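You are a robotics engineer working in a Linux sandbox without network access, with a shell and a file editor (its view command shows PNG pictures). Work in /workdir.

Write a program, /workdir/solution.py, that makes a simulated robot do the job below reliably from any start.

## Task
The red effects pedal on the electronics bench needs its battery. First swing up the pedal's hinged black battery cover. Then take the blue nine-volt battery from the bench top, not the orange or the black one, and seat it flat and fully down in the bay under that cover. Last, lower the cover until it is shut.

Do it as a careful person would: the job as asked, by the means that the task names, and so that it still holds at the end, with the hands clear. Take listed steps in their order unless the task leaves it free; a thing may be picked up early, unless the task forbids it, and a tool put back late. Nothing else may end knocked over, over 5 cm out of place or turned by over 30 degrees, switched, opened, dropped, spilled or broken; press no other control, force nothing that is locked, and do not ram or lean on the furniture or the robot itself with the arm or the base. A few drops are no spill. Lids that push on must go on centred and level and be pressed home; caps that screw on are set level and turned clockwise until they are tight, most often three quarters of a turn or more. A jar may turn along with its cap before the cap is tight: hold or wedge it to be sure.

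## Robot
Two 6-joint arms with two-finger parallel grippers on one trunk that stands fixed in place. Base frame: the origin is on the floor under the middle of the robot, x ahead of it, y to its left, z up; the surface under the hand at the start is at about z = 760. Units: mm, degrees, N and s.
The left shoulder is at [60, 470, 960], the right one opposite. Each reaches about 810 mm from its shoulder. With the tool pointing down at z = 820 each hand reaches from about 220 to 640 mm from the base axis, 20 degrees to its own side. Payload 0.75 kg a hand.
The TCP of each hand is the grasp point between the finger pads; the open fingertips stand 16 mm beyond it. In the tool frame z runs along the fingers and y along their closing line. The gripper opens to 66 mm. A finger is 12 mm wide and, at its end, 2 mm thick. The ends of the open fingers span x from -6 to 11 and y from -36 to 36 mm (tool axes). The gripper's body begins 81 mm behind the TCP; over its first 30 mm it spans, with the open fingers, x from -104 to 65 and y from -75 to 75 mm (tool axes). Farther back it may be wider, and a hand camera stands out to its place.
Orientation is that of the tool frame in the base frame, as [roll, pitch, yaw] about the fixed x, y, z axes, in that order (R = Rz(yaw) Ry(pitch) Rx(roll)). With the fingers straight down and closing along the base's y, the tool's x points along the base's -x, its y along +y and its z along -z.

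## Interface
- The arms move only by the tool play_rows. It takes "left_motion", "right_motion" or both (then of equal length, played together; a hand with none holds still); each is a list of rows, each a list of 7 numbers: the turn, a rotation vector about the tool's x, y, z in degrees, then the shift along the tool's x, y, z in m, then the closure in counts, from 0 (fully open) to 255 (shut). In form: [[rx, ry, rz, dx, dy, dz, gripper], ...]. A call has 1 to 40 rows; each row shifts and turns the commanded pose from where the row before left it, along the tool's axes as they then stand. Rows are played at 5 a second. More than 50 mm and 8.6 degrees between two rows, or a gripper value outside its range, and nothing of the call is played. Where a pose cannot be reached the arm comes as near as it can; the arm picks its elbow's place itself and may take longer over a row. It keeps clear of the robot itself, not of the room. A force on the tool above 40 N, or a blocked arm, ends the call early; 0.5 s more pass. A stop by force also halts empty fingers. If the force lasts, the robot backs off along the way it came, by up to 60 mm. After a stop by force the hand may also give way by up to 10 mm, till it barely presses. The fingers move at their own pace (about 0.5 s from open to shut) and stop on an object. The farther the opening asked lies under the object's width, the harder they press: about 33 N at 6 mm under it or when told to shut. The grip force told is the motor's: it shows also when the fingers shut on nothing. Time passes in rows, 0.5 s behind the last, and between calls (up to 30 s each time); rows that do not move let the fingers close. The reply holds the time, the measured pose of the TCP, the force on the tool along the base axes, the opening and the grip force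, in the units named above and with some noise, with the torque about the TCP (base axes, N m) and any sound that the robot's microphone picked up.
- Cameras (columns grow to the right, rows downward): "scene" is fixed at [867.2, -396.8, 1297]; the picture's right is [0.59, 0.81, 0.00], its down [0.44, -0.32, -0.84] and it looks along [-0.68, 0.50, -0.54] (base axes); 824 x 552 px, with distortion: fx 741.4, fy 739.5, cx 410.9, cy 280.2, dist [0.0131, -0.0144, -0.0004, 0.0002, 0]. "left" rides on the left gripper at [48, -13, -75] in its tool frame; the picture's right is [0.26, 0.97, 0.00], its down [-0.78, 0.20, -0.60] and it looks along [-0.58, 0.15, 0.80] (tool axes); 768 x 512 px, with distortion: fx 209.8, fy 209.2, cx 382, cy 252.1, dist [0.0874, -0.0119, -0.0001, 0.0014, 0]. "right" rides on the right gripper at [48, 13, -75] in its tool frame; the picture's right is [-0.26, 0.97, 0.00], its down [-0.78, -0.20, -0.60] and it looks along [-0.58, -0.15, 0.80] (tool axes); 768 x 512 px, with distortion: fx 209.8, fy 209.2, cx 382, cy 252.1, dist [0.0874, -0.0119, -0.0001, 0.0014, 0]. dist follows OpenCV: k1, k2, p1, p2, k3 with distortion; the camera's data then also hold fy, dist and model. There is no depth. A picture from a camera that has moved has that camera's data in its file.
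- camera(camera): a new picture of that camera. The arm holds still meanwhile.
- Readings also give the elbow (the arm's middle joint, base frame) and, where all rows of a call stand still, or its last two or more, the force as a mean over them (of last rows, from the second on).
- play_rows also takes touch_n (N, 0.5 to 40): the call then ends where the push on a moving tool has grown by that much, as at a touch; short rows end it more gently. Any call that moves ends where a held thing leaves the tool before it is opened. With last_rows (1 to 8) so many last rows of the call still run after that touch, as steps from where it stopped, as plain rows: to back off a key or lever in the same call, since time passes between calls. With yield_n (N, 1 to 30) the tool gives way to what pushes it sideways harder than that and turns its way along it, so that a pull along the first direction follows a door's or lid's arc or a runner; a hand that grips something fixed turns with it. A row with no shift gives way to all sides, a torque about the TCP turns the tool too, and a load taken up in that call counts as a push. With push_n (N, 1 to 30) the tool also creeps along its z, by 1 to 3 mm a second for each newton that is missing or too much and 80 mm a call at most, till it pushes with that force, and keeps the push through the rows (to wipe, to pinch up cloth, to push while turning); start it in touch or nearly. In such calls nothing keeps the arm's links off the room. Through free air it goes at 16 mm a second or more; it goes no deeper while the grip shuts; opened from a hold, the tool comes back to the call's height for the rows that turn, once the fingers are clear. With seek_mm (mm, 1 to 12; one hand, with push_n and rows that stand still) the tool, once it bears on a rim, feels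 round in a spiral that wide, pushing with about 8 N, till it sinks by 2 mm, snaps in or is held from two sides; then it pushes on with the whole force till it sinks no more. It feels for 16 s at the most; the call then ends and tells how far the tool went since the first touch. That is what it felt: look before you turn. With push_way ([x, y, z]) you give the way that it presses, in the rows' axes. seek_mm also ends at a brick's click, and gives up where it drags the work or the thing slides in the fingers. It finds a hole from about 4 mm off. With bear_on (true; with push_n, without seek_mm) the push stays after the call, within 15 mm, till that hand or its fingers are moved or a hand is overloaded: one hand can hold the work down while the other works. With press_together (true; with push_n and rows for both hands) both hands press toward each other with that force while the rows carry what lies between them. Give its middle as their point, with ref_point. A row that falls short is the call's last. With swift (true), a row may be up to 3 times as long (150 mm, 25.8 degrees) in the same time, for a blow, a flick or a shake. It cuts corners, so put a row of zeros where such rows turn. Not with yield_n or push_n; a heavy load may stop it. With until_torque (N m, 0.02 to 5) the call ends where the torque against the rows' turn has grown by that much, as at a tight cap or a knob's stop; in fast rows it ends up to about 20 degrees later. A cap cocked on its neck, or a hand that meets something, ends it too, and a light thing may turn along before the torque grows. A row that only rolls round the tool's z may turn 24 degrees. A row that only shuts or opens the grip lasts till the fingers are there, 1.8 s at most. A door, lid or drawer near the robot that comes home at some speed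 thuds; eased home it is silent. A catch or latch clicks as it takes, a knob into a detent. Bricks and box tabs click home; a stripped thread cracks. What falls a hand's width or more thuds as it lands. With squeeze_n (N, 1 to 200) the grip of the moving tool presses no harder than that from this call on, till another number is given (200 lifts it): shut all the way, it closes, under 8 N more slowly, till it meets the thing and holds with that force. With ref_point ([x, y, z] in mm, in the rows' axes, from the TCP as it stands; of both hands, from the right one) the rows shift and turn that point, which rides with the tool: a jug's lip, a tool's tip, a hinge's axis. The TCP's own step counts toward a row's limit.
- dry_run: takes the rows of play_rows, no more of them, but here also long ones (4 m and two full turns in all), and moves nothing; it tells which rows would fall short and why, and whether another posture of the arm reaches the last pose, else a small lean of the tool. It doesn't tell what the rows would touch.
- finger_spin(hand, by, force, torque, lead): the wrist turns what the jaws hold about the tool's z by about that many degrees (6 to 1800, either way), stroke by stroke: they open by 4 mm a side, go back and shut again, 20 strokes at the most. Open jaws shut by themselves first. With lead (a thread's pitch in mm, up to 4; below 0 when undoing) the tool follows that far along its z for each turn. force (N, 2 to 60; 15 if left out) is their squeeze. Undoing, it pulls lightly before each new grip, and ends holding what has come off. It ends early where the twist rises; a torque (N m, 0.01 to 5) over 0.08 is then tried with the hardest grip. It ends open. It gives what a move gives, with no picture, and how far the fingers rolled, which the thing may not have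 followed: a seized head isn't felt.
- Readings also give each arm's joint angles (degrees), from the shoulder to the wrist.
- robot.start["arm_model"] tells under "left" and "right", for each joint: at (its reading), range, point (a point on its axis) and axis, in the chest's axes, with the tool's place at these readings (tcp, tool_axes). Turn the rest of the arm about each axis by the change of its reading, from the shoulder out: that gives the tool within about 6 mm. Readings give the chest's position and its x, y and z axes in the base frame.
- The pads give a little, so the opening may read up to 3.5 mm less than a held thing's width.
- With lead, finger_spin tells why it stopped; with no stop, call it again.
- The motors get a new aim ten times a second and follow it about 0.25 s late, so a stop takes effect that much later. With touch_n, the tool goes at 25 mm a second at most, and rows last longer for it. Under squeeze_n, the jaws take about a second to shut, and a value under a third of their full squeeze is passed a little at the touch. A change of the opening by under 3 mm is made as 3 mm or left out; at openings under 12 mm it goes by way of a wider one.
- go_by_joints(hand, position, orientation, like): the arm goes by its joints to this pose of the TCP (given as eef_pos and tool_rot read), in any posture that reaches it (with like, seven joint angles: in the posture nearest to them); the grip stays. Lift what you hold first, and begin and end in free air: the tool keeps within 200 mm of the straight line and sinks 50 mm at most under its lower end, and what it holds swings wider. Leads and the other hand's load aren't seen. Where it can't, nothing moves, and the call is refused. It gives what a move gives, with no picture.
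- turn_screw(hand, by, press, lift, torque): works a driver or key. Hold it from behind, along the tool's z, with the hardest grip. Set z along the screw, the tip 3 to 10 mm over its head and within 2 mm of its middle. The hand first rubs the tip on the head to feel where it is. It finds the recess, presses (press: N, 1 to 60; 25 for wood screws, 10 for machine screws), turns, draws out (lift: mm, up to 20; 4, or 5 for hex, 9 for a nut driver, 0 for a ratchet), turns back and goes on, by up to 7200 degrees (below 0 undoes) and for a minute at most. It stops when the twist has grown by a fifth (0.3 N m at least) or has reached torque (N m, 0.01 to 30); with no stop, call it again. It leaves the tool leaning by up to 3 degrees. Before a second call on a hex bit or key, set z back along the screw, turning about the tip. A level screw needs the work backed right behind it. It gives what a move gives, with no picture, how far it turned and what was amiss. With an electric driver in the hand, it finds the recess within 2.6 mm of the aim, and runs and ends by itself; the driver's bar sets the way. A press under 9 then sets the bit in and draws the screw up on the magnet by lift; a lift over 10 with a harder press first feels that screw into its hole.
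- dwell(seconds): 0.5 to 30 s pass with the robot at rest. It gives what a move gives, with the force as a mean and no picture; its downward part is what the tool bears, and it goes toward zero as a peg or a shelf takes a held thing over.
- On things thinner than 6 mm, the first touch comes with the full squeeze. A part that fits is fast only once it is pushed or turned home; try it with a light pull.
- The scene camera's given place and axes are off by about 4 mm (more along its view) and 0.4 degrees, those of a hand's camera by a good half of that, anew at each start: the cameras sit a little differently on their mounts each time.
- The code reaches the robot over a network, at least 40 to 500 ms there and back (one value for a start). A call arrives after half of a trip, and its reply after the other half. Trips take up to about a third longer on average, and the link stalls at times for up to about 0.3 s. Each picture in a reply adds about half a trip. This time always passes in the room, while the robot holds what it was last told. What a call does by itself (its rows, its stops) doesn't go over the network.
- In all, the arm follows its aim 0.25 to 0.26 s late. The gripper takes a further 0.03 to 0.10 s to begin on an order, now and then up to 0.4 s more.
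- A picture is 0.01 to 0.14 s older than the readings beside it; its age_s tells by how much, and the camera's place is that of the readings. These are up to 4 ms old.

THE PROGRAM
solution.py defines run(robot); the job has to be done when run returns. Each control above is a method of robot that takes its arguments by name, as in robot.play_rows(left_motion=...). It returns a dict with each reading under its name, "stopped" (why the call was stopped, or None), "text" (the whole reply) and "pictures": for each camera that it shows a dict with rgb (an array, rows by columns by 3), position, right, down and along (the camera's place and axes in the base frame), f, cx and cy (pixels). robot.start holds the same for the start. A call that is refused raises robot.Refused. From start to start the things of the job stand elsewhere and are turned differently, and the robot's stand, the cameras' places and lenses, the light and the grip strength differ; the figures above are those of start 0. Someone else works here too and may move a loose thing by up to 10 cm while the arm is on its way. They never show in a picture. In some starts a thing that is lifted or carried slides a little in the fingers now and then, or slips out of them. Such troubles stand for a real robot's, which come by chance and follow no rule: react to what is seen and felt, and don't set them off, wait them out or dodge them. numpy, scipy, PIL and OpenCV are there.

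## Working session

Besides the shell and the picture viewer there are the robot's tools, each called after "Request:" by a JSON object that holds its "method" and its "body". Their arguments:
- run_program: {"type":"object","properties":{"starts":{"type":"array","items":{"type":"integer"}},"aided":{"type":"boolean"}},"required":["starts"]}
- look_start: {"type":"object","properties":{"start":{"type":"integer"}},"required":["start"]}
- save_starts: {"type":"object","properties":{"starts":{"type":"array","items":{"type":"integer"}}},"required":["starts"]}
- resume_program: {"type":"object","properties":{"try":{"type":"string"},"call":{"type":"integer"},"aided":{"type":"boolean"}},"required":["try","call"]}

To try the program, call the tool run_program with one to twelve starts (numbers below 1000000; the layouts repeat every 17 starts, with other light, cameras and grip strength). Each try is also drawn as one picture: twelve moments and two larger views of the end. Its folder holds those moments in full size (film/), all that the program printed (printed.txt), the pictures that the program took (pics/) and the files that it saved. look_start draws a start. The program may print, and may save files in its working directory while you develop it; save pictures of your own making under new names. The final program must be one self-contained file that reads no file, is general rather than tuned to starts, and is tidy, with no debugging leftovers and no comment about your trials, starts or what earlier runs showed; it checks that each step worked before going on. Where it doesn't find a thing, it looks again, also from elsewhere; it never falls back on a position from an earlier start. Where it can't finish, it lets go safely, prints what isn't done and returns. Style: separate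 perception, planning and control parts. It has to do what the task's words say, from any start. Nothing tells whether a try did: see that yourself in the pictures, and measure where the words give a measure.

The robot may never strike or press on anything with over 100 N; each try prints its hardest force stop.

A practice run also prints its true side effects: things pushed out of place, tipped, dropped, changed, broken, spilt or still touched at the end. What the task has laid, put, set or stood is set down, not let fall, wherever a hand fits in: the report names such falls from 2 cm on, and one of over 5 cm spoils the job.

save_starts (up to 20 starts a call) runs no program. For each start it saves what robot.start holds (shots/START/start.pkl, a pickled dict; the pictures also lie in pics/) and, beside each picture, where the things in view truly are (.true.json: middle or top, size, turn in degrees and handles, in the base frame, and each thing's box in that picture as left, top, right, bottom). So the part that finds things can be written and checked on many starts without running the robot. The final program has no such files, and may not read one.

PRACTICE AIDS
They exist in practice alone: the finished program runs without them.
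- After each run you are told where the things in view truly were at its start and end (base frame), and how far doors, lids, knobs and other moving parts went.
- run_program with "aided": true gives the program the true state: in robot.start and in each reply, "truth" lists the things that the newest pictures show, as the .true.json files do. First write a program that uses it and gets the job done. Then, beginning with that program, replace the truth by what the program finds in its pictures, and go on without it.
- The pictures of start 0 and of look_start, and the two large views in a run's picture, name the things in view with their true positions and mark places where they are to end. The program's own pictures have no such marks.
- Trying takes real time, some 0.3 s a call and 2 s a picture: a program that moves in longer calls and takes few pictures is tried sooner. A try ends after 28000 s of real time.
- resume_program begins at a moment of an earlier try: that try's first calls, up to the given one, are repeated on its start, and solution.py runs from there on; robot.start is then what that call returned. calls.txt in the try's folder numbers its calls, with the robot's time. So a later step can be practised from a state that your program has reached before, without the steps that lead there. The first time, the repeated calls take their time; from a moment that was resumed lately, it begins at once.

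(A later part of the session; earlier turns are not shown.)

```bash
cd /workdir/dev; cat p7_job.py x1.py build.sh sum.sh tr.sh rep.py dbg.py
```

```text
class Job:
    """The steps of the job, each checked and tried again if it did not work."""

    def __init__(self, robot):
        self.controls = Controls(robot)
        self.arms = {side: Arm(self.controls, side) for side in SIDES}
        self.arm, self.aligned, self.failed_grasps = self.arms["left"], set(), []
        self.scene = Scene(Pose())

    def linkages(self):
        return {side: arm.linkage for side, arm in self.arms.items()}

    def other(self, arm):
        return next(other for other in self.arms.values() if other is not arm)

    # Moving in free air

    def travel(self, arm, target):
        room = Room(self.scene, self.other(arm).points())
        arm.follow(route(arm.linkage, room, arm.joints(), target, round(arm.opening())))

    def rest(self, arm):
        if np.linalg.norm(arm.pose().p - rest_pose(arm.side).p) > 50:
            self.travel(arm, rest_pose(arm.side))

    def prepare(self, plan):
        """Plan for either arm; the other makes room, and a first look shows the chosen one's errors."""
        while True:
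            choice = plan(self.linkages(), self.scene)
            self.arm = self.arms[choice.side]
            self.rest(self.other(self.arm))
            if choice.side in self.aligned:
                return choice
            self.inspect()
            self.aligned.add(choice.side)

    # Looking

    def take_in(self, found):
        """Believe what a match shows, and keep the old belief about the rest."""
        if found.shows_pedal():
            self.scene = self.scene.moved_to(found.scene.pedal)
        if found.shows_cover():
            self.scene = replace(self.scene, cover=found.scene.cover)
        if found.shows_battery():
            self.scene = replace(self.scene, battery=found.battery())

    def look(self, cover=2.0, battery=False):
        """Take in a picture from the hand; battery tells to search it for the battery if need be."""
        arm, picture = self.arm, self.arm.picture()
        found = locate(arm.view(picture), self.scene, STANDING if self.aligned else SEEN_FROM_AFAR, cover)
        if found.shows_pedal():
            self.take_in(found)
            arm.correct(found.errors)
        if battery and not (found.shows_pedal() and found.is_sure_of_battery()):
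            again = find_battery(arm.view(picture), self.scene)
            if again:
                self.take_in(again)
                arm.correct(again.errors)
                return again
        return found

    def sight_pedal(self, **options):
        """Look, and make sure that the pedal is about where it was."""
        before = self.scene.pedal
        found = self.look(**options)
        if not found.shows_pedal():
            raise Trouble("the pedal is not to be seen")
        if has_moved(before, self.scene.pedal):
            raise Moved("the pedal has moved")
        return found

    def sight_battery(self):
        """Look, and make sure that the battery lies about where it did."""
        before = self.scene.battery
        if not self.look(battery=True).shows_battery():
            self.scene = replace(self.scene, battery=None)
            raise Trouble("the battery is not to be seen")
        if has_moved(before, self.scene.battery):
            raise Moved("the battery has moved")

    def inspect(self):
        """Look at the pedal, its cover and the battery from the front."""
        for _ in range(2):
            self.travel(self.arm, plan_lookout(self.arm.linkage, self.arm.side, self.scene))
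            self.arm.grip(66)
            found = self.look(battery=not is_seated(self.scene) or self.scene.cover > 60)
            if found.shows_cover():
                return found
            self.search(find_pedal, "pedal")
        raise Trouble("the pedal is not to be seen")

    def search(self, find, name):
        """Look for a thing with the scene camera, and then with each hand from several places."""
        def views():
            for arm in self.arms.values():
                self.rest(arm)
            yield scene_view(self.controls.picture("scene"))
            for arm in self.arms.values():
                self.rest(self.other(arm))
                for pose in search_poses(arm.side):
                    self.travel(arm, pose)
                    yield arm.view(arm.picture())

        found = next(filter(None, (find(view, self.scene) for view in views())), None)
        if found is None:
            raise Trouble(f"the {name} is not to be found")
        self.take_in(found)
        self.rest(self.other(self.arm))

    def survey(self):
        """Find the pedal, and the battery if the scene camera sees it."""
        view = scene_view(Picture(self.controls.robot.start["pictures"]["scene"]))
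        found = find_pedal(view, self.scene)
        if found:
            self.take_in(found)
        else:
            self.search(find_pedal, "pedal")
        found = find_battery(view, self.scene)
        if found:
            self.take_in(found)

    # Opening the cover

    def pry(self, stance):
        """Twist the hand, so that one finger lifts the tab while the other holds the pedal down."""
        def fingers():
            return arm.pose()(np.array([stance.lifter, stance.presser]))

        def bear(force, torque, shares):
            lever = arm.pose().R @ stance.presser
            arm.push(-force * UP, np.cross(lever, -force * UP) + torque * self.scene.pedal.R[:, 1], shares)

        arm = self.arm
        arm.move(stance.astride(self.scene, 0), step=4, free=False)
        bear(14, 0, (0.5, 0.8, 1, 1))
        start, lifted, torque = fingers(), 0.0, 2000
        while lifted < 7:
            bear(min(26, 6 + torque / 130), torque, (0.55, 1, 1, 1, 0.45, 0.45))
            lifter, presser = fingers() - start
            if torque > 7000 or presser[2] > 3 or np.linalg.norm(presser) > 12:
                raise Trouble("the cover's catch does not give")
            torque += 1200 * (lifter[2] < lifted + 2)
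            lifted = lifter[2]
        arm.relax()
        self.scene = replace(self.scene, cover=9.0)
        self.look(cover=5.0)

    def swing_up(self, stance, angle):
        way = np.linspace(self.scene.cover, angle, 6)[1:]
        self.arm.move(*(stance.astride(self.scene, between) for between in way), step=4, free=False)
        self.scene = replace(self.scene, cover=angle)
        self.look(cover=5.0)
        if self.scene.cover < angle - 12:
            raise Trouble("the cover has slipped off the finger")

    def open_cover(self):
        stance, arm = self.prepare(plan_opening), self.arm
        angle = self.scene.cover if self.scene.cover > 4 else 0.0
        self.travel(arm, (stance.astride(self.scene, angle, 3) @ Pose((0, 0, -40))).shifted(10 * UP))
        for back in (16, 0):
            self.sight_pedal()
            arm.move(stance.astride(self.scene, angle, 3) @ Pose((0, 0, -back)), step=5)
            arm.settle(1.5)
        if not angle:
            self.pry(stance)
        for angle in (30, 78, UPRIGHT):
            if self.scene.cover < angle:
                self.swing_up(stance, angle)
        arm.move(stance.astride(self.scene, self.scene.cover, 4), step=4, free=False)
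        arm.withdraw(50)
        self.inspect()

    # Putting the battery in

    def pick(self, grasp):
        arm = self.arm
        arm.grip(66)
        self.travel(arm, grasp.on(self.scene.battery, HOVER + 8) @ Pose((0, 0, -35)))
        self.sight_battery()
        arm.grip(grasp.opening)
        arm.move(grasp.on(self.scene.battery, HOVER))
        arm.settle(1.5)
        self.sight_battery()
        arm.move(grasp.on(self.scene.battery), step=5)
        arm.settle(1.5)
        if abs(arm.grip(0) - grasp.width) > 5:
            arm.grip(grasp.opening)
            raise Trouble("the battery is not in the fingers")
        self.scene = replace(self.scene, battery=grip_on(arm.pose(), self.scene.battery), held=True)

    def holds_battery(self):
        return self.arm.opening() > BATTERY_SIZE[2] - 5

    def in_hand(self):
        """The pose of the held battery."""
        if not self.holds_battery():
            raise Trouble("the battery has slipped out of the fingers")
        return self.arm.pose() @ self.scene.battery

    def carry(self, goal):
        self.arm.move(*carrying_way(self.scene, self.arm.side, self.scene.battery, self.in_hand(), goal), step=10)

    def bring(self, goal, **options):
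        self.in_hand()
        self.arm.move(goal @ self.scene.battery.inverse(), **options)

    def lower(self, goal):
        """Set the held battery down with a light push; False if it stays too high."""
        self.bring(goal.shifted(-2 * UP), step=4, free=False)
        self.arm.push(-3 * UP)
        return self.in_hand().p[2] < goal.p[2] + 5

    def let_go(self, height, gap):
        battery = self.in_hand()
        self.arm.relax()
        self.arm.grip(self.arm.opening() + gap)
        self.scene = replace(self.scene, battery=lying(battery.p, battery.yaw).shifted(height * UP), held=False)
        self.arm.move(self.arm.pose().shifted(30 * UP), step=7, free=False)
        self.arm.grip(66)

    def stage(self, goal):
        """Lay the battery on the bench."""
        self.carry(goal.shifted(CARRY * UP))
        self.look(battery=True)
        self.lower(goal)
        self.let_go(0, 14)

    def insert(self, skew):
        def over_bay(height):
            return in_bay(self.scene, skew).shifted(height * UP)

        self.carry(before_bay(self.scene, skew))
        self.sight_pedal(battery=True)
        for _ in range(3):
            self.bring(over_bay(19), step=8)
            self.arm.settle(1.5)
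            self.sight_pedal(battery=True)
            self.bring(over_bay(14), step=4)
            self.arm.settle(1.0)
            if self.lower(over_bay(0)):
                self.let_go(BAY_FLOOR[2], 4)
                if not self.inspect().shows_battery():
                    self.scene = replace(self.scene, battery=None)
                return
        raise Trouble("the battery does not go into the bay")

    def move_battery(self):
        """Put the battery into the bay, or lay it so that it can be put there next."""
        if self.scene.battery is None:
            self.search(find_battery, "battery")
            if self.scene.is_loaded():
                self.inspect()
                return
        try:
            move = self.prepare(lambda linkages, scene: Transfer(linkages, scene, self.failed_grasps).next_move())
        except Trouble:
            self.scene = replace(self.scene, battery=None)
            raise
        try:
            self.pick(move.grasp)
            if move.place:
                self.stage(move.place)
            else:
                self.insert(move.skew)
        except Trouble as trouble:
            self.failed_grasps += [move.grasp] * (not isinstance(trouble, Moved))
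            raise

    # Shutting the cover

    def shut_cover(self):
        stance, arm = self.prepare(plan_shutting), self.arm
        start = self.scene.cover + BEHIND
        self.travel(arm, stance.behind_cover(self.scene, start) @ Pose((0, 0, -70)))
        self.sight_pedal()
        arm.grip(0)
        arm.move(stance.behind_cover(self.scene, start), step=8)
        clicks = self.controls.clicks
        arm.move(*(stance.behind_cover(self.scene, angle) for angle in np.linspace(start, 12, 10)), step=5, free=False)
        arm.move(stance.behind_cover(self.scene, 0), step=2, free=False)
        self.scene = replace(self.scene, cover=0.0)
        for force in (6, 11, 17, 24, 32, 41, 50):
            if self.controls.clicks == clicks:
                arm.push(-force * UP, shares=(0.6, 1, 1, 1, 0.3))
        arm.relax()
        arm.move(arm.pose().shifted(40 * UP))
        self.inspect()

    # Trying again

    def free_hand(self):
        """After a mishap: set down what is held, and draw the hand away."""
        arm = self.arm
        arm.relax()
        if self.scene.held and not self.holds_battery():
            self.scene = replace(self.scene, battery=None, held=False)
        if not self.scene.held:
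            arm.withdraw(45)
            return
        with suppress(Trouble):
            self.stage(on_bench(before_pedal(self.scene, self.in_hand())))
        if self.scene.held:
            with suppress(Trouble):
                self.lower(on_bench(self.in_hand()))
            self.let_go(0, 14)

    def persist(self, step, is_done, tries):
        """Repeat a step until what is seen shows it done."""
        mishap = None
        for left in range(tries, -1, -1):
            try:
                if mishap:
                    self.free_hand()
                    if not isinstance(mishap, Moved):
                        self.inspect()
                if is_done(self.scene):
                    return
                if left:
                    mishap = None
                    step()
            except Trouble as trouble:
                mishap = trouble
        raise mishap or Trouble("it did not work")


def run(robot):
    job = Job(robot)
    steps = [("open the cover", job.open_cover, is_open, 4),
             ("seat the battery", job.move_battery, is_seated, 12),
             ("shut the cover", job.shut_cover, is_shut, 3)]
    try:
        job.survey()
        while steps:
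            job.persist(*steps[0][1:])
            steps.pop(0)
    except Trouble as trouble:
        print(f"Not done: {', '.join(step[0] for step in steps)} ({trouble}).")
    for arm in job.arms.values():
        with suppress(Trouble):
            job.rest(arm)


# ---- development tracing (not part of the final program)
import pickle as _pk
np.set_printoptions(suppress=True,linewidth=250,precision=1)
_L=[]; _T={}; _N=[0]; _out=open('trace.txt','w')
def _p(*a): print(f'[{_N[0]}]',*a,file=_out,flush=True)
class _Robot:
    def __init__(s,r): s._r=r; s.start=r.start
    def __getattr__(s,n):
        f=getattr(s._r,n)
        if n=='Refused': return f
        def g(**k):
            r=f(**k); _N[0]+=1
            if r.get('truth'): _T['now']=r['truth']
            extra=[l for l in r['text'].split('\n') if not l.startswith(('time','left_','right_','chest','left joints','right joints','stops so far','stopped in')) and l.strip() and n!='camera']
            if r.get('stopped') or extra: _p('  !!',n,r.get('stopped'),str(extra)[:300])
            return r
        return g
def _truth():
    T=_T.get('now') or []; o={}
    for t in T:
        if t['name']=='overdrive pedal': o['P']=t
        if t['name']=='overdrive battery cover': o['C']=t['now']
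    return o,[t for t in T if t['name']=='nine-volt battery']
def _wrap(cls,name,after):
    f=getattr(cls,name)
    def g(s,*a,**k):
        n=_N[0]; r=f(s,*a,**k); after(s,a,k,r,_N[0]-n); return r
    setattr(cls,name,g)
def _enter(name):
    f=getattr(Job,name)
    def g(s,*a,**k):
        _p('==',name,*[x.side if isinstance(x,Arm) else (x.p,round(x.yaw)) if isinstance(x,Pose) else getattr(x,'__name__',x) for x in a],'t',s.controls.readings['time']); return f(s,*a,**k)
    setattr(Job,name,g)
_wrap(Arm,'follow',lambda s,a,k,r,n:(_p(' go',s.side[0],len(a[0]),'at',s.pose().p-(0,0,760),'miss',s.miss(),'' if k.get('free',(a+(True,))[1]) else 'touch'),_L.append(dict(kind='go',side=s.side,q=s.joints(),lead=s.lead(),sag=s.sag,goal=s.goal,F=s.read('contact_force'),T=s.read('wrist_torque')))))
_wrap(Arm,'settle',lambda s,a,k,r,n:_p(' settle',s.side[0],n,s.miss()))
_wrap(Arm,'grip',lambda s,a,k,r,n:n and _p(' grip',s.side[0],round(a[0]),r))
_wrap(Arm,'push',lambda s,a,k,r,n:(_p(' push',s.side[0],a[0],'at',s.pose().p-(0,0,760),'F',s.read('contact_force'),'lead',s.lead(),'q2',round(s.joints()[1],1),'open',s.opening()),_L.append(dict(kind='push',side=s.side,q=s.joints(),lead=s.lead(),sag=s.sag,F=s.read('contact_force'),T=s.read('wrist_torque')))))
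_view=Arm.picture
def _v(s):
    v=_view(s); _L.append(dict(kind='view',n=_N[0],side=s.side,q=s.joints(),zero=s.linkage.zero,doubt=s.doubt(),mount=(s.mount.p,s.mount.R),opening=s.opening(),truth=_T.get('now'),scene=_flat(_J[0].scene))); return v
Arm.picture=_v
def _flat(S): return S and dict(pedal=(S.pedal.p,S.pedal.R),cover=S.cover,battery=S.battery and (S.battery.p,S.battery.R),held=S.held)
def _took(s,a,k,r,n):
    arm,f=s.arm,r; S=s.scene; o,bs=_truth(); P=S.pedal
    line=[' LOOK',arm.side[0],'ped %.2f/%d cov %.2f/%d bat %.2f/%d'%(f.fit.share(0),f.fit.count(0),f.fit.share(1),f.fit.count(1),f.fit.share(2),f.fit.count(2)),'err',f.errors,'P',P.p[:2],round(P.yaw,1),'cover',round(f.scene.cover,1)]
    if S.battery:
        B=P.inverse()@(arm.pose()@S.battery if S.held else S.battery); line+=['B',B.p,round(B.yaw),round(B.tilt)]
        if S.held: line+=['grip',S.battery.p]
    if 'P' in o:
        TP=Pose.flat(*o['P']['centre'][:2],760,o['P']['yaw']+90); line+=['|| P',o['P']['centre'][:2],o['P']['yaw']+90,o['P']['tilt'],'cover',o.get('C')]
        if bs and S.battery:
            b=min(bs,key=lambda t:np.linalg.norm(TP.inverse()(t['centre'])-B.p)); line+=['B',TP.inverse()(b['centre']),round(wrap(b['yaw']-TP.yaw)),b['tilt']]
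    _p(*line)
_wrap(Job,'look',_took)
_tinit=Trouble.__init__
def _ti(s,*a): _p('TROUBLE',*a); _tinit(s,*a)
Trouble.__init__=_ti
for _n in [n for n in vars(Job) if n in ('open_cover','free_hand','move_battery','lift_cover','pry','swing_up','press_home','free_catch','hold_down','raise_cover','pick','stage','insert','shut_cover','let_go','search','lower_cover','recover','find_battery','seek_battery','seek_pedal','put_down','tip_over','pull_tab')]: _enter(_n)
_J=[]; _init=Job.__init__
def _i(s,r): _J.append(s); _init(s,r)
Job.__init__=_i
_run=run
def run(robot):
    try: _run(_Robot(robot))
    finally: _pk.dump(dict(log=_L,start={k:v for k,v in robot.start.items() if k!='pictures'}),open('log.pkl','wb')); _out.close()
#!/bin/sh
cd /workdir/dev
python3 - "$@" <<'P'
import sys
parts=['p0_head','p1_model','p2_see','p3_scene','p4_kin','p5a_room','p5b_plan','p6_arm','p7_job']
s='\n\n\n'.join(open(p+'.py').read().strip('\n') for p in parts)+'\n'
open('lib.py','w').write(s)
for x in sys.argv[1:]: s+=open(x+'.py').read()
open('../solution.py','w').write(s)
compile(s,'solution.py','exec'); print(len(s.split('\n')),'lines')
P
#!/bin/sh
for d in /workdir/runs/$1*; do echo "## $(basename $d)"; grep -E "TROUBLE|!!|== (pick|stage|insert|search|free_hand|open_cover|shut_cover)" $d/trace.txt | sed -e 's/  */ /g' -e 's/Grasp(side=//; s/, height.*)//; s/ t [0-9.]*$//; s/play_rows//; s/; the commanded pose.*//; s/(the readings.*//; s/(hand on.*//; s/== //; s/array//; s/quarter=/q/; s/tilt=/t/; s/ None \[.heard: / /' | cut -c1-110 | tr '\n' ' '; echo; echo "  pry pulses $(grep -c 'push . \[ *-0\. *-0\. *-2[16]' $d/trace.txt); press $(awk '/== shut_cover/{f=1} f&&/ push /{print $0}' $d/trace.txt | tail -1 | sed -e 's/\] at.*//' | awk '{print $NF}')"; done
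#!/bin/sh
# tr.sh run from to
f=$(ls -d /workdir/runs/$1*|head -1)/trace.txt
awk -F'[][]' -v a=${2:-0} -v b=${3:-9999} '$2>=a && $2<=b' $f | sed -e 's/  */ /g' -e 's/\[ /[/g' -e 's/ \]/]/g' -e 's/other z.*//' -e 's/the commanded pose is now the measured one//' -e 's/Stance(.*)//' | cut -c1-${4:-230}
exec(open('/workdir/dev/lib.py').read()); exec(open('/workdir/dev/dbg.py').read())
import time
np.set_printoptions(precision=1)
def unflat(d): return d and Scene(Pose(*d['pedal']),d['cover'],d['battery'] and Pose(*d['battery']),d['held'])
def rundir(run): return glob.glob(f'/workdir/runs/{run}*')[0]
def views(run):
    D=rundir(run); L=pickle.load(open(D+'/log.pkl','rb')); out={}
    F=iter(sorted((f[:-4] for f in glob.glob(D+'/pics/*.png') if 'scene' not in f and '/000_' not in f),key=lambda f:int(os.path.basename(f).split('_')[0])))
    for e in L['log']:
        if e['kind']!='view': continue
        K=Linkage(L['start'],e['side']); K.zero=e['zero']; m=Pose(*e['mount'])
        f=next(F,'none')
        if not os.path.exists(f+'.png'): continue
        def mk(K=K,m=m,e=e,f=f):
            p=loadpic(f); p.add_fingers(m,e['opening']); return View(p,lambda er:K.pose(e['q']+er)@m,e['doubt']),unflat(e['scene']),e
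        out[e['n']]=mk
    return out
def desc(f): return 'None' if f is None else 'ped %.2f/%d cov %.2f/%d bat %.2f/%d'%(f.fit.share(0),f.fit.count(0),f.fit.share(1),f.fit.count(1),f.fit.share(2),f.fit.count(2))+f' err {f.errors} P {f.scene.pedal.p[:2]} {f.scene.pedal.yaw:.1f} cover {f.scene.cover:.1f} sur {f.surprise:.1f}'
def show(v,f,text='',half=(150,110),z=2,centre=None):
    poses=v.seen_from(f.scene,f.errors); return draw(v.picture,visible_outline(v.picture,f.scene.blocks(),poses),poses,half=half,z=z,text=text,centre=centre)
import json,pickle,glob,os,sys
np.set_printoptions(suppress=True,linewidth=200,precision=2)
def loadraw(path):
    d=json.load(open(path+'.json')); d={k:(np.array(v) if isinstance(v,list) else v) for k,v in d.items()}
    d['rgb']=cv2.imread(path+'.png')[:,:,::-1].copy(); return d
def loadpic(path):
    p=Picture(loadraw(path)); p.name=path; return p
def draw(pic,outline,poses,half=(110,85),z=2.5,gamma=.65,text='',centre=None):
    px,n=outline.in_picture(pic,poses)
    c=(px.min(0)+px.max(0))/2 if centre is None else np.array(centre)
    x0,y0=c[0]-half[0],c[1]-half[1]
    M=np.array([[z,0,-x0*z],[0,z,-y0*z]],float)
    im=cv2.warpAffine((255*(np.clip(pic.rgb[:,:,::-1],0,255)/255.)**gamma).astype(np.uint8),M,(int(2*half[0]*z),int(2*half[1]*z)),flags=cv2.INTER_CUBIC)
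    if len(px):
        e,n,s=find_edges(pic,outline,poses,2); ok=(np.abs(((e-px)*n).sum(1))/(n*n).sum(1)<1.2)&(s>3.7)
        for p,o in zip(px@M[:,:2].T+M[:,2],ok): cv2.circle(im,tuple((p*16).astype(int)),20,(0,255,0) if o else (255,255,0),-1,cv2.LINE_AA,4)
    cv2.putText(im,text,(3,14),0,.45,(255,255,255),1); return im
def grid(o,cols,name='/workdir/m1.png'):
    o=list(o)
    while len(o)%cols: o.append(o[0]*0)
    cv2.imwrite(name,np.vstack([np.hstack(o[i:i+cols]) for i in range(0,len(o),cols)]))
```

```bash
cd /workdir/dev; cat > tk2.py <<'E'
import pickle,numpy as np
np.set_printoptions(precision=2,suppress=True,linewidth=200)
R=pickle.load(open('tj2.pkl','rb')); print(len(R))
O={(r['run'],r['n']):r for r in pickle.load(open('tj.pkl','rb'))}
P=[r['f'] for r in R]
ce=np.array([abs(r['f']['cover']-r['true']) for r in R if r['f']['cov'] and np.isfinite(r['true'])])
print('ped',sum(p['ped'] for p in P),'cov',sum(p['cov'] for p in P),'share',np.percentile([p['sh'] for p in P],[2,5,10,25,50]),'dp',np.percentile([p['dp'] for p in P if p['ped']],[50,90,99,100]),'cover err',np.percentile(ce,[50,90,99,100]),'t',np.percentile([p['t'] for p in P],[50,90,100]))
be=np.array([p['be'] for p in P]); print('be',np.isfinite(be).sum(),np.nanpercentile(be,[50,90,99,100]))
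for k in ('old','30'):
    Q=[O[r['run'],r['n']][k] for r in R if (r['run'],r['n']) in O]; print(k,len(Q),'ped',sum(p['ped'] for p in Q),'cov',sum(p['cov'] for p in Q),np.percentile([p['sh'] for p in Q],[2,5,10,25,50]))
for r in R:
    f=r['f']
    if not f['ped'] or (f['cov'] and abs(f['cover']-r['true'])>4) or f['be']>4 or f['dp']>8 or f['sh']<0.66:
        print(r['run'][4:],r['n'],'ch %.0f'%r['ch'],'true',r['true'],'bel %.0f'%r['belief'],'H'*r['held'],'%.2f/%d c%.0f%s dp %.1f be %.1f bs %.2f sur %.1f'%(f['sh'],f['cnt'],f['cover'],'!'*int(f['cov']),f['dp'],f['be'],f['bs'],f['sur']))
E
python3 tk2.py
```

```text
481
ped 451 cov 418 share [0.   0.55 0.65 0.75 0.87] dp [ 0.71  2.36  7.6  12.47] cover err [ 0.39  1.12  1.73 89.92] t [0.64 5.12 9.48]
be 207 [1.26 2.77 8.87 9.26]
old 481 ped 448 cov 415 [0.   0.44 0.61 0.72 0.86]
30 481 ped 450 cov 414 [0.   0.52 0.62 0.73 0.86]
start101 4 ch inf true -0.0 bel 0  0.99/249 c0! dp 12.5 be nan bs 0.00 sur 3.7
start102 4 ch inf true -0.0 bel -1  0.97/255 c-0! dp 8.0 be 1.5 bs 0.89 sur 2.1
start102 41 ch 18 true 7.5 bel 9  0.60/114 c8! dp 1.3 be nan bs 0.15 sur 1.0
start102 44 ch 10 true 28.4 bel 30  0.59/171 c29 dp 0.3 be nan bs 0.00 sur 0.4
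start102 47 ch 31 true 75.8 bel 78  0.55/122 c75! dp 0.9 be nan bs 0.00 sur 0.5
start102 50 ch 9 true 94.8 bel 94  0.65/104 c94! dp 0.6 be nan bs 0.00 sur 0.3
start102 75 ch 92 true 95.1 bel 95  0.83/132 c5! dp 2.5 be nan bs 0.34 sur 3.6
start102 80 ch 4 true 95.1 bel 95  0.30/23 c95 dp 1.0 be nan bs 0.91 sur 1.2
start103 11 ch 4 true -0.0 bel 0  0.59/115 c1! dp 0.7 be 0.8 bs 0.86 sur 0.8
start103 22 ch 11 true 7.6 bel 9  0.59/129 c9! dp 0.7 be 2.0 bs 0.86 sur 0.9
start104 38 ch 76 true 96.2 bel 96  0.00/0 c96 dp 0.0 be nan bs 0.41 sur 1.1
start104 43 ch 6 true 96.2 bel 96  0.00/0 c96 dp 0.0 be nan bs 0.00 sur 0.0
start105 27 ch 29 true 75.9 bel 78  0.66/145 c75! dp 0.8 be nan bs 0.00 sur 0.8
start105 39 ch 47 true 94.2 bel 94  0.00/0 c94 dp 0.0 be nan bs 1.00 sur 0.4
start105 45 ch 6 true 94.2 bel 94  0.00/0 c94 dp 0.0 be nan bs 1.00 sur 0.1
start105 52 ch 227 true 94.2 bel 94 H 0.00/0 c94 dp 0.0 be nan bs 1.00 sur 0.0
start106 12 ch 5 true -0.0 bel 0  0.65/131 c-0! dp 0.2 be nan bs 0.00 sur 0.2
start106 23 ch 12 true 9.0 bel 9  0.63/142 c9! dp 0.2 be nan bs 0.00 sur 0.2
start106 41 ch 134 true 94.7 bel 95  1.00/2 c95 dp 0.1 be nan bs 1.00 sur 0.2
start106 47 ch 4 true 94.7 bel 95  0.75/3 c95 dp 0.2 be nan bs 0.98 sur 0.2
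start106 54 ch 48 true 94.7 bel 95 H 0.00/0 c95 dp 0.0 be nan bs 0.92 sur 0.0
start106 91 ch 155 true 94.7 bel 95  0.80/236 c95! dp 0.1 be 9.1 bs 0.68 sur 0.4
start107 11 ch 5 true -0.0 bel 0  0.60/127 c-0! dp 0.1 be nan bs 0.00 sur 0.1
start107 21 ch 12 true 10.2 bel 9  0.61/144 c10! dp 1.4 be nan bs 0.09 sur 1.4
start108 57 ch 64 true 95.2 bel 96  0.00/0 c96 dp 0.0 be nan bs 0.75 sur 0.3
start108 61 ch 5 true 95.2 bel 96  0.00/0 c96 dp 0.0 be nan bs 0.98 sur 0.2
start109 8 ch 235 true -0.0 bel -0  0.80/164 c2! dp 2.5 be 4.7 bs 1.00 sur 2.4
start109 11 ch 5 true -0.0 bel 2  0.54/126 c1! dp 0.8 be nan bs 1.00 sur 1.3
start109 21 ch 11 true 5.2 bel 9  0.57/123 c7! dp 0.5 be 6.5 bs 1.00 sur 0.4
start109 24 ch 12 true 29.2 bel 30  0.61/165 c30! dp 1.4 be nan bs 0.34 sur 0.9
start109 30 ch 5 true 95.4 bel 94  0.63/111 c95! dp 0.6 be nan bs 0.00 sur 0.6
start109 46 ch 5 true 96.2 bel 96  0.88/49 c96 dp 0.3 be nan bs 1.00 sur 0.5
start109 54 ch 131 true 96.2 bel 96 H 1.00/4 c96 dp 0.0 be nan bs 0.91 sur 0.1
start110 61 ch 47 true 94.1 bel 94  0.00/0 c94 dp 0.0 be nan bs 1.00 sur 0.4
start110 66 ch 5 true 94.1 bel 94  0.00/0 c94 dp 0.0 be nan bs 1.00 sur 0.2
start111 21 ch 14 true 6.6 bel 9  0.65/143 c7! dp 1.1 be nan bs 0.00 sur 0.8
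start111 50 ch 149 true 95.6 bel 95 H 0.97/34 c95 dp 0.4 be nan bs 0.98 sur 0.3
start104 38 ch 71 true 95.3 bel 95  0.00/0 c95 dp 0.0 be nan bs 0.67 sur 4.0
start104 42 ch 6 true 95.3 bel 95  0.00/0 c95 dp 0.0 be nan bs 0.97 sur 0.2
start104 67 ch 81 true 95.3 bel 96  0.00/0 c96 dp 0.0 be nan bs 0.28 sur 0.5
start104 107 ch 154 true 95.3 bel 95  0.88/252 c95! dp 1.3 be 8.9 bs 0.65 sur 1.3
start113 11 ch 5 true -0.0 bel 1  0.59/121 c0! dp 0.2 be nan bs 0.00 sur 0.5
start113 22 ch 13 true 8.5 bel 9  0.60/134 c9! dp 0.4 be 3.1 bs 1.00 sur 1.0
start113 25 ch 8 true 26.2 bel 30  0.54/141 c27! dp 1.0 be 1.7 bs 1.00 sur 0.9
start113 50 ch 4 true 95.8 bel 96  0.91/39 c96 dp 0.2 be nan bs 0.97 sur 0.2
start114 25 ch 8 true 25.7 bel 30  0.66/192 c26! dp 1.7 be nan bs 0.00 sur 1.3
start114 41 ch 185 true 79.1 bel 79  0.77/196 c79! dp 4.2 be 6.4 bs 0.67 sur 3.2
start114 45 ch 5 true 79.1 bel 80  0.63/164 c79! dp 1.0 be 4.5 bs 0.94 sur 0.8
start114 50 ch 10 true 93.3 bel 94  0.62/102 c94! dp 0.7 be 5.3 bs 0.94 sur 0.5
start115 11 ch 8 true -0.0 bel 0  0.65/129 c0! dp 0.8 be nan bs 0.50 sur 0.7
start115 21 ch 13 true 6.4 bel 9  0.65/147 c7! dp 0.6 be nan bs 0.00 sur 0.6
start117 4 ch inf true -0.0 bel -1  0.88/252 c-1! dp 10.1 be nan bs 0.19 sur 1.7
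start117 77 ch 159 true 93.9 bel 95  0.84/244 c95! dp 3.1 be 9.3 bs 0.67 sur 2.8
start118 4 ch inf true -0.0 bel -1  0.98/243 c0! dp 9.0 be nan bs 0.00 sur 3.3
start118 42 ch 8 true 96.1 bel 96  0.77/48 c96 dp 0.2 be nan bs 0.75 sur 0.2
start119 21 ch 12 true 6.1 bel 9  0.57/130 c6! dp 0.3 be nan bs 0.13 sur 0.4
start119 30 ch 8 true 95.3 bel 94  0.65/123 c94! dp 0.7 be nan bs 0.00 sur 0.3
start120 11 ch 5 true -0.0 bel 1  0.55/121 c0! dp 0.3 be 0.6 bs 0.84 sur 0.6
start120 21 ch 9 true 4.9 bel 9  0.58/133 c6! dp 0.3 be 1.3 bs 0.86 sur 0.2
start120 24 ch 12 true 29.5 bel 30  0.64/203 c30! dp 0.7 be 1.0 bs 1.00 sur 0.6
start120 65 ch 156 true 92.7 bel 93  0.75/226 c93! dp 0.2 be 8.9 bs 0.66 sur 0.3
start121 21 ch 14 true 6.6 bel 9  0.66/143 c7! dp 1.6 be nan bs 0.00 sur 0.8
start121 39 ch 78 true 97.3 bel 97  0.00/0 c97 dp 0.0 be nan bs 0.58 sur 0.3
start121 45 ch 4 true 97.3 bel 97  0.00/0 c97 dp 0.0 be nan bs 0.98 sur 0.1
start121 71 ch 68 true 97.3 bel 98  0.00/0 c98 dp 0.0 be nan bs 0.06 sur 0.3
start121 144 ch 59 true 97.3 bel 98 H 0.00/0 c98 dp 0.0 be nan bs 0.98 sur 0.0
start121 158 ch 5 true 97.3 bel 98  1.00/9 c98 dp 0.4 be nan bs 1.00 sur 0.2
start122 11 ch 6 true -0.0 bel 0  0.61/127 c-0! dp 0.1 be nan bs 0.00 sur 0.3
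start122 21 ch 13 true 7.8 bel 9  0.56/118 c8! dp 1.3 be nan bs 1.00 sur 0.9
start122 27 ch 30 true 77.4 bel 78  0.68/145 c78! dp 0.5 be 4.1 bs 1.00 sur 1.1
start122 43 ch 55 true 94.3 bel 95  0.00/0 c95 dp 0.0 be nan bs 0.45 sur 0.2
start122 48 ch 10 true 94.3 bel 95  0.00/0 c95 dp 0.0 be nan bs 1.00 sur 0.2
start122 52 ch 5 true 94.3 bel 95  0.00/0 c95 dp 0.0 be nan bs 1.00 sur 0.2
start122 61 ch 232 true 94.3 bel 95 H 0.46/42 c95 dp 1.3 be nan bs 1.00 sur 1.9
start122 108 ch 150 true 94.3 bel 95  0.76/240 c94! dp 2.4 be 6.9 bs 0.75 sur 1.8
start123 23 ch 13 true 3.5 bel 9  0.59/131 c4! dp 0.7 be 2.8 bs 0.77 sur 0.9
start123 26 ch 8 true 28.1 bel 30  0.62/167 c28! dp 3.0 be nan bs 0.42 sur 1.5
start123 88 ch 160 true 93.8 bel 94  0.74/226 c94! dp 0.2 be 6.4 bs 0.86 sur 0.4
```

Request:
{"method": "run_program", "body": {"starts": [116,104,121,117,124,125,126,127,128,129,130,131], "aided": true}}

```text
start 116: the program ran to its end; ended at 262 s after 99 calls; force stops 0; side effects: none; picture: runs/029_start116/film.png
truly, at the start (base frame, mm): overdrive battery cover middle [521.0, -100.0, 802.0], turned to -0.0 degrees (shut 0.0, open 100.0); nine-volt battery middle [402.0, -14.0, 768.0], turned 157.0 degrees; overdrive battery bay top [527.0, -100.0, 778.0], turned -90.0 degrees; battery tester load button middle [514.0, 110.0, 792.0], slid to -0.0 (shut 0.0, open 3.0); pick punch lever middle [555.0, -370.0, 903.0], turned to -0.0 degrees (shut 0.0, open 50.0); battery tester middle [550.0, 110.0, 779.0], turned -90.0 degrees; second red patch lead plug middle [510.0, 243.0, 766.0], turned -179.0 degrees; overdrive footswitch middle [584.0, -100.0, 810.0], slid to -0.0 (shut 0.0, open 3.0); nine-volt battery middle [585.0, 10.0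, 768.0], turned -82.0 degrees; celluloid strip middle [570.0, -235.0, 762.0], turned -84.0 degrees; celluloid strip middle [570.0, -235.0, 761.0], turned -90.0 degrees; second blue patch lead plug middle [580.0, 233.0, 766.0], turned -179.0 degrees; overdrive level knob middle [616.0, -122.0, 813.0], turned to 135.0 degrees (shut 0.0, open 270.0); overdrive pedal middle [570.0, -100.0, 782.0], turned -90.0 degrees; overdrive drive knob middle [616.0, -78.0, 813.0], turned to 67.5 degrees (shut 0.0, open 270.0); vacuum tube middle [706.0, 90.0, 821.0], turned -90.0 degrees
truly, at the end (base frame, mm): overdrive battery cover middle [525.0, -95.0, 802.0], turned to -0.0 degrees (shut 0.0, open 100.0); nine-volt battery middle [532.0, -95.0, 786.0], turned -91.0 degrees; overdrive battery bay top [531.0, -95.0, 778.0], turned -92.0 degrees; pick punch lever middle [555.0, -370.0, 903.0], turned to -0.0 degrees (shut 0.0, open 50.0); second red patch lead plug middle [510.0, 243.0, 766.0], turned -179.0 degrees; battery tester load button middle [514.0, 110.0, 792.0], slid to -0.0 (shut 0.0, open 3.0); red patch lead middle [530.0, 410.0, 764.0]; celluloid strip middle [570.0, -235.0, 762.0], turned -84.0 degrees; celluloid strip middle [570.0, -235.0, 761.0], turned -90.0 degrees; second blue patch lead plug middle [580.0, 233.0, 766.0], turned -179.0 degrees; battery tester middle [550.0, 110.0, 779.0], turned -90.0 degrees; overdrive footswitch middle [588.0, -97.0, 810.0], slid to -0.0 (shut 0.0, open 3.0); blue patch lead middle [600.0, 400.0, 764.0]; overdrive level knob middle [619.0, -120.0, 813.0], turned to 135.0 degrees (shut 0.0, open 270.0); overdrive pedal middle [574.0, -96.0, 782.0], turned -92.0 degrees; overdrive drive knob middle [621.0, -76.0, 813.0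], turned to 67.5 degrees (shut 0.0, open 270.0)
truly, parts that move: overdrive battery cover turns from 0 (shut) to 100 (open) degrees: -0 at the start, -0 to 94.1 on the way, -0 at the end; battery tester load button slides from 0 (shut) to 3 (open) mm: -0 at the start, -0 to -0 on the way, -0 at the end; pick punch lever turns from 0 (shut) to 50 (open) degrees: -0 at the start, -0 to -0 on the way, -0 at the end; overdrive footswitch slides from 0 (shut) to 3 (open) mm: -0 at the start, -0 to -0 on the way, -0 at the end; overdrive level knob turns from 0 (shut) to 270 (open) degrees: 135 at the start, 135 to 135 on the way, 135 at the end; overdrive drive knob turns from 0 (shut) to 270 (open) degrees: 67.5 at the start, 67.5 to 67.5 on the way, 67.5 at the end

start 104: the program ran to its end; ended at 274 s after 113 calls; force stops 0; side effects: none; picture: runs/029_start104/film.png
truly, at the start (base frame, mm): overdrive battery cover middle [521.0, -50.0, 802.0], turned to -0.0 degrees (shut 0.0, open 100.0); nine-volt battery middle [431.0, 139.0, 768.0], turned 1.0 degrees; overdrive battery bay top [527.0, -50.0, 778.0], turned -90.0 degrees; battery tester load button middle [514.0, 160.0, 792.0], slid to -0.0 (shut 0.0, open 3.0); battery tester middle [550.0, 160.0, 779.0], turned -90.0 degrees; nine-volt battery middle [585.0, 60.0, 768.0], turned -82.0 degrees; overdrive footswitch middle [584.0, -50.0, 810.0], slid to -0.0 (shut 0.0, open 3.0); second red patch lead plug middle [510.0, 293.0, 766.0], turned -179.0 degrees; overdrive drive knob middle [616.0, -28.0, 813.0], turned to 67.5 degrees (shut 0.0, open 270.0); overdrive pedal middle [570.0, -50.0, 782.0], turned -90.0 degrees; overdrive level knob middle [616.0, -72.0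, 813.0], turned to 135.0 degrees (shut 0.0, open 270.0); second blue patch lead plug middle [580.0, 283.0, 766.0], turned -179.0 degrees; pick punch lever middle [555.0, -320.0, 903.0], turned to -0.0 degrees (shut 0.0, open 50.0); vacuum tube middle [706.0, 90.0, 821.0], turned -90.0 degrees; vacuum tube middle [706.0, 140.0, 821.0], turned -90.0 degrees; vacuum tube middle [706.0, 40.0, 821.0], turned -90.0 degrees
truly, at the end (base frame, mm): overdrive battery cover middle [521.0, -51.0, 802.0], turned to -0.0 degrees (shut 0.0, open 100.0); nine-volt battery middle [526.0, -51.0, 786.0], turned -89.0 degrees; overdrive battery bay top [527.0, -51.0, 778.0], turned -89.0 degrees; pick punch lever middle [555.0, -320.0, 903.0], turned to -0.0 degrees (shut 0.0, open 50.0); second red patch lead plug middle [510.0, 293.0, 766.0], turned -179.0 degrees; battery tester load button middle [514.0, 160.0, 792.0], slid to -0.0 (shut 0.0, open 3.0); metronome pendulum middle [544.0, -502.0, 884.0], turned to 0.0 degrees (shut -30.0, open 30.0); metronome tempo weight middle [541.0, -501.0, 873.0], slid to -0.0 (shut 0.0, open 80.0); battery tester middle [550.0, 160.0, 779.0], turned -90.0 degrees; celluloid strip middle [570.0, -185.0, 762.0], turned -84.0 degrees; celluloid strip middle [570.0, -185.0, 761.0], turned -90.0 degrees; second blue patch lead plug middle [580.0, 283.0, 766.0], turned -179.0 degrees; metronome catch middle [529.0, -461.0, 780.0], turned to -0.0 degrees (shut 0.0, open 48.0); red patch lead middle [530.0, 460.0, 764.0]; overdrive footswitch middle [584.0, -50.0, 810.0], slid to -0.0 (shut 0.0, open 3.0); metronome middle [583.0, -509.0, 865.0], turned -100.0 degrees
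truly, parts that move: overdrive battery cover turns from 0 (shut) to 100 (open) degrees: -0 at the start, -0 to 95.6 on the way, -0 at the end; battery tester load button slides from 0 (shut) to 3 (open) mm: -0 at the start, -0 to -0 on the way, -0 at the end; overdrive footswitch slides from 0 (shut) to 3 (open) mm: -0 at the start, -0 to -0 on the way, -0 at the end; overdrive drive knob turns from 0 (shut) to 270 (open) degrees: 67.5 at the start, 67.5 to 67.5 on the way, 67.5 at the end; overdrive level knob turns from 0 (shut) to 270 (open) degrees: 135 at the start, 135 to 135 on the way, 135 at the end; pick punch lever turns from 0 (shut) to 50 (open) degrees: -0 at the start, -0 to -0 on the way, -0 at the end; metronome pendulum turns from -30 (shut) to 30 (open) degrees: 0 at the start, 0 to 0 on the way, 0 at the end; metronome catch turns from 0 (shut) to 48 (open) degrees: -0 at the start, -0 to -0 on the way, -0 at the end

start 121: the program ran to its end; ended at 260 s after 109 calls; force stops 0; side effects: none; picture: runs/029_start121/film.png
truly, at the start (base frame, mm): overdrive battery cover middle [521.0, -50.0, 802.0], turned to -0.0 degrees (shut 0.0, open 100.0); nine-volt battery middle [431.0, 139.0, 768.0], turned 1.0 degrees; overdrive battery bay top [527.0, -50.0, 778.0], turned -90.0 degrees; pick punch lever middle [555.0, -320.0, 903.0], turned to -0.0 degrees (shut 0.0, open 50.0); battery tester load button middle [514.0, 160.0, 792.0], slid to -0.0 (shut 0.0, open 3.0); celluloid strip middle [570.0, -185.0, 762.0], turned -84.0 degrees; celluloid strip middle [570.0, -185.0, 761.0], turned -90.0 degrees; battery tester middle [550.0, 160.0, 779.0], turned -90.0 degrees; overdrive footswitch middle [584.0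, -50.0, 810.0], slid to -0.0 (shut 0.0, open 3.0); overdrive level knob middle [616.0, -72.0, 813.0], turned to 135.0 degrees (shut 0.0, open 270.0); second red patch lead plug middle [510.0, 293.0, 766.0], turned -179.0 degrees; overdrive pedal middle [570.0, -50.0, 782.0], turned -90.0 degrees; metronome pendulum middle [544.0, -502.0, 884.0], turned to 0.0 degrees (shut -30.0, open 30.0); overdrive drive knob middle [616.0, -28.0, 813.0], turned to 67.5 degrees (shut 0.0, open 270.0); nine-volt battery middle [585.0, 60.0, 768.0], turned -82.0 degrees; second blue patch lead plug middle [580.0, 283.0, 766.0], turned -179.0 degrees
truly, at the end (base frame, mm): overdrive battery cover middle [522.0, -53.0, 802.0], turned to -0.0 degrees (shut 0.0, open 100.0); nine-volt battery middle [528.0, -52.0, 786.0], turned -88.0 degrees; overdrive battery bay top [528.0, -52.0, 778.0], turned -89.0 degrees; pick punch lever middle [555.0, -320.0, 903.0], turned to -0.0 degrees (shut 0.0, open 50.0); second red patch lead plug middle [510.0, 293.0, 766.0], turned -179.0 degrees; battery tester load button middle [514.0, 160.0, 792.0], slid to -0.0 (shut 0.0, open 3.0); metronome pendulum middle [544.0, -502.0, 884.0], turned to 0.0 degrees (shut -30.0, open 30.0); battery tester middle [550.0, 160.0, 779.0], turned -90.0 degrees; metronome tempo weight middle [541.0, -501.0, 873.0], slid to -0.0 (shut 0.0, open 80.0); second blue patch lead plug middle [580.0, 283.0, 766.0], turned -179.0 degrees; celluloid strip middle [570.0, -185.0, 762.0], turned -84.0 degrees; celluloid strip middle [570.0, -185.0, 761.0], turned -90.0 degrees; metronome catch middle [529.0, -461.0, 780.0], turned to -0.0 degrees (shut 0.0, open 48.0); red patch lead middle [530.0, 460.0, 764.0]; overdrive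 footswitch middle [585.0, -51.0, 810.0], slid to -0.0 (shut 0.0, open 3.0); metronome middle [583.0, -509.0, 865.0], turned -100.0 degrees
truly, parts that move: overdrive battery cover turns from 0 (shut) to 100 (open) degrees: -0 at the start, -0 to 94.7 on the way, -0 at the end; pick punch lever turns from 0 (shut) to 50 (open) degrees: -0 at the start, -0 to -0 on the way, -0 at the end; battery tester load button slides from 0 (shut) to 3 (open) mm: -0 at the start, -0 to -0 on the way, -0 at the end; overdrive footswitch slides from 0 (shut) to 3 (open) mm: -0 at the start, -0 to -0 on the way, -0 at the end; overdrive level knob turns from 0 (shut) to 270 (open) degrees: 135 at the start, 135 to 135 on the way, 135 at the end; metronome pendulum turns from -30 (shut) to 30 (open) degrees: 0 at the start, 0 to 0 on the way, 0 at the end; overdrive drive knob turns from 0 (shut) to 270 (open) degrees: 67.5 at the start, 67.5 to 67.5 on the way, 67.5 at the end; metronome catch turns from 0 (shut) to 48 (open) degrees: -0 at the start, -0 to -0 on the way, -0 at the end

start 117: the program ran to its end; ended at 238 s after 85 calls; force stops 0; side effects: none; picture: runs/029_start117/film.png
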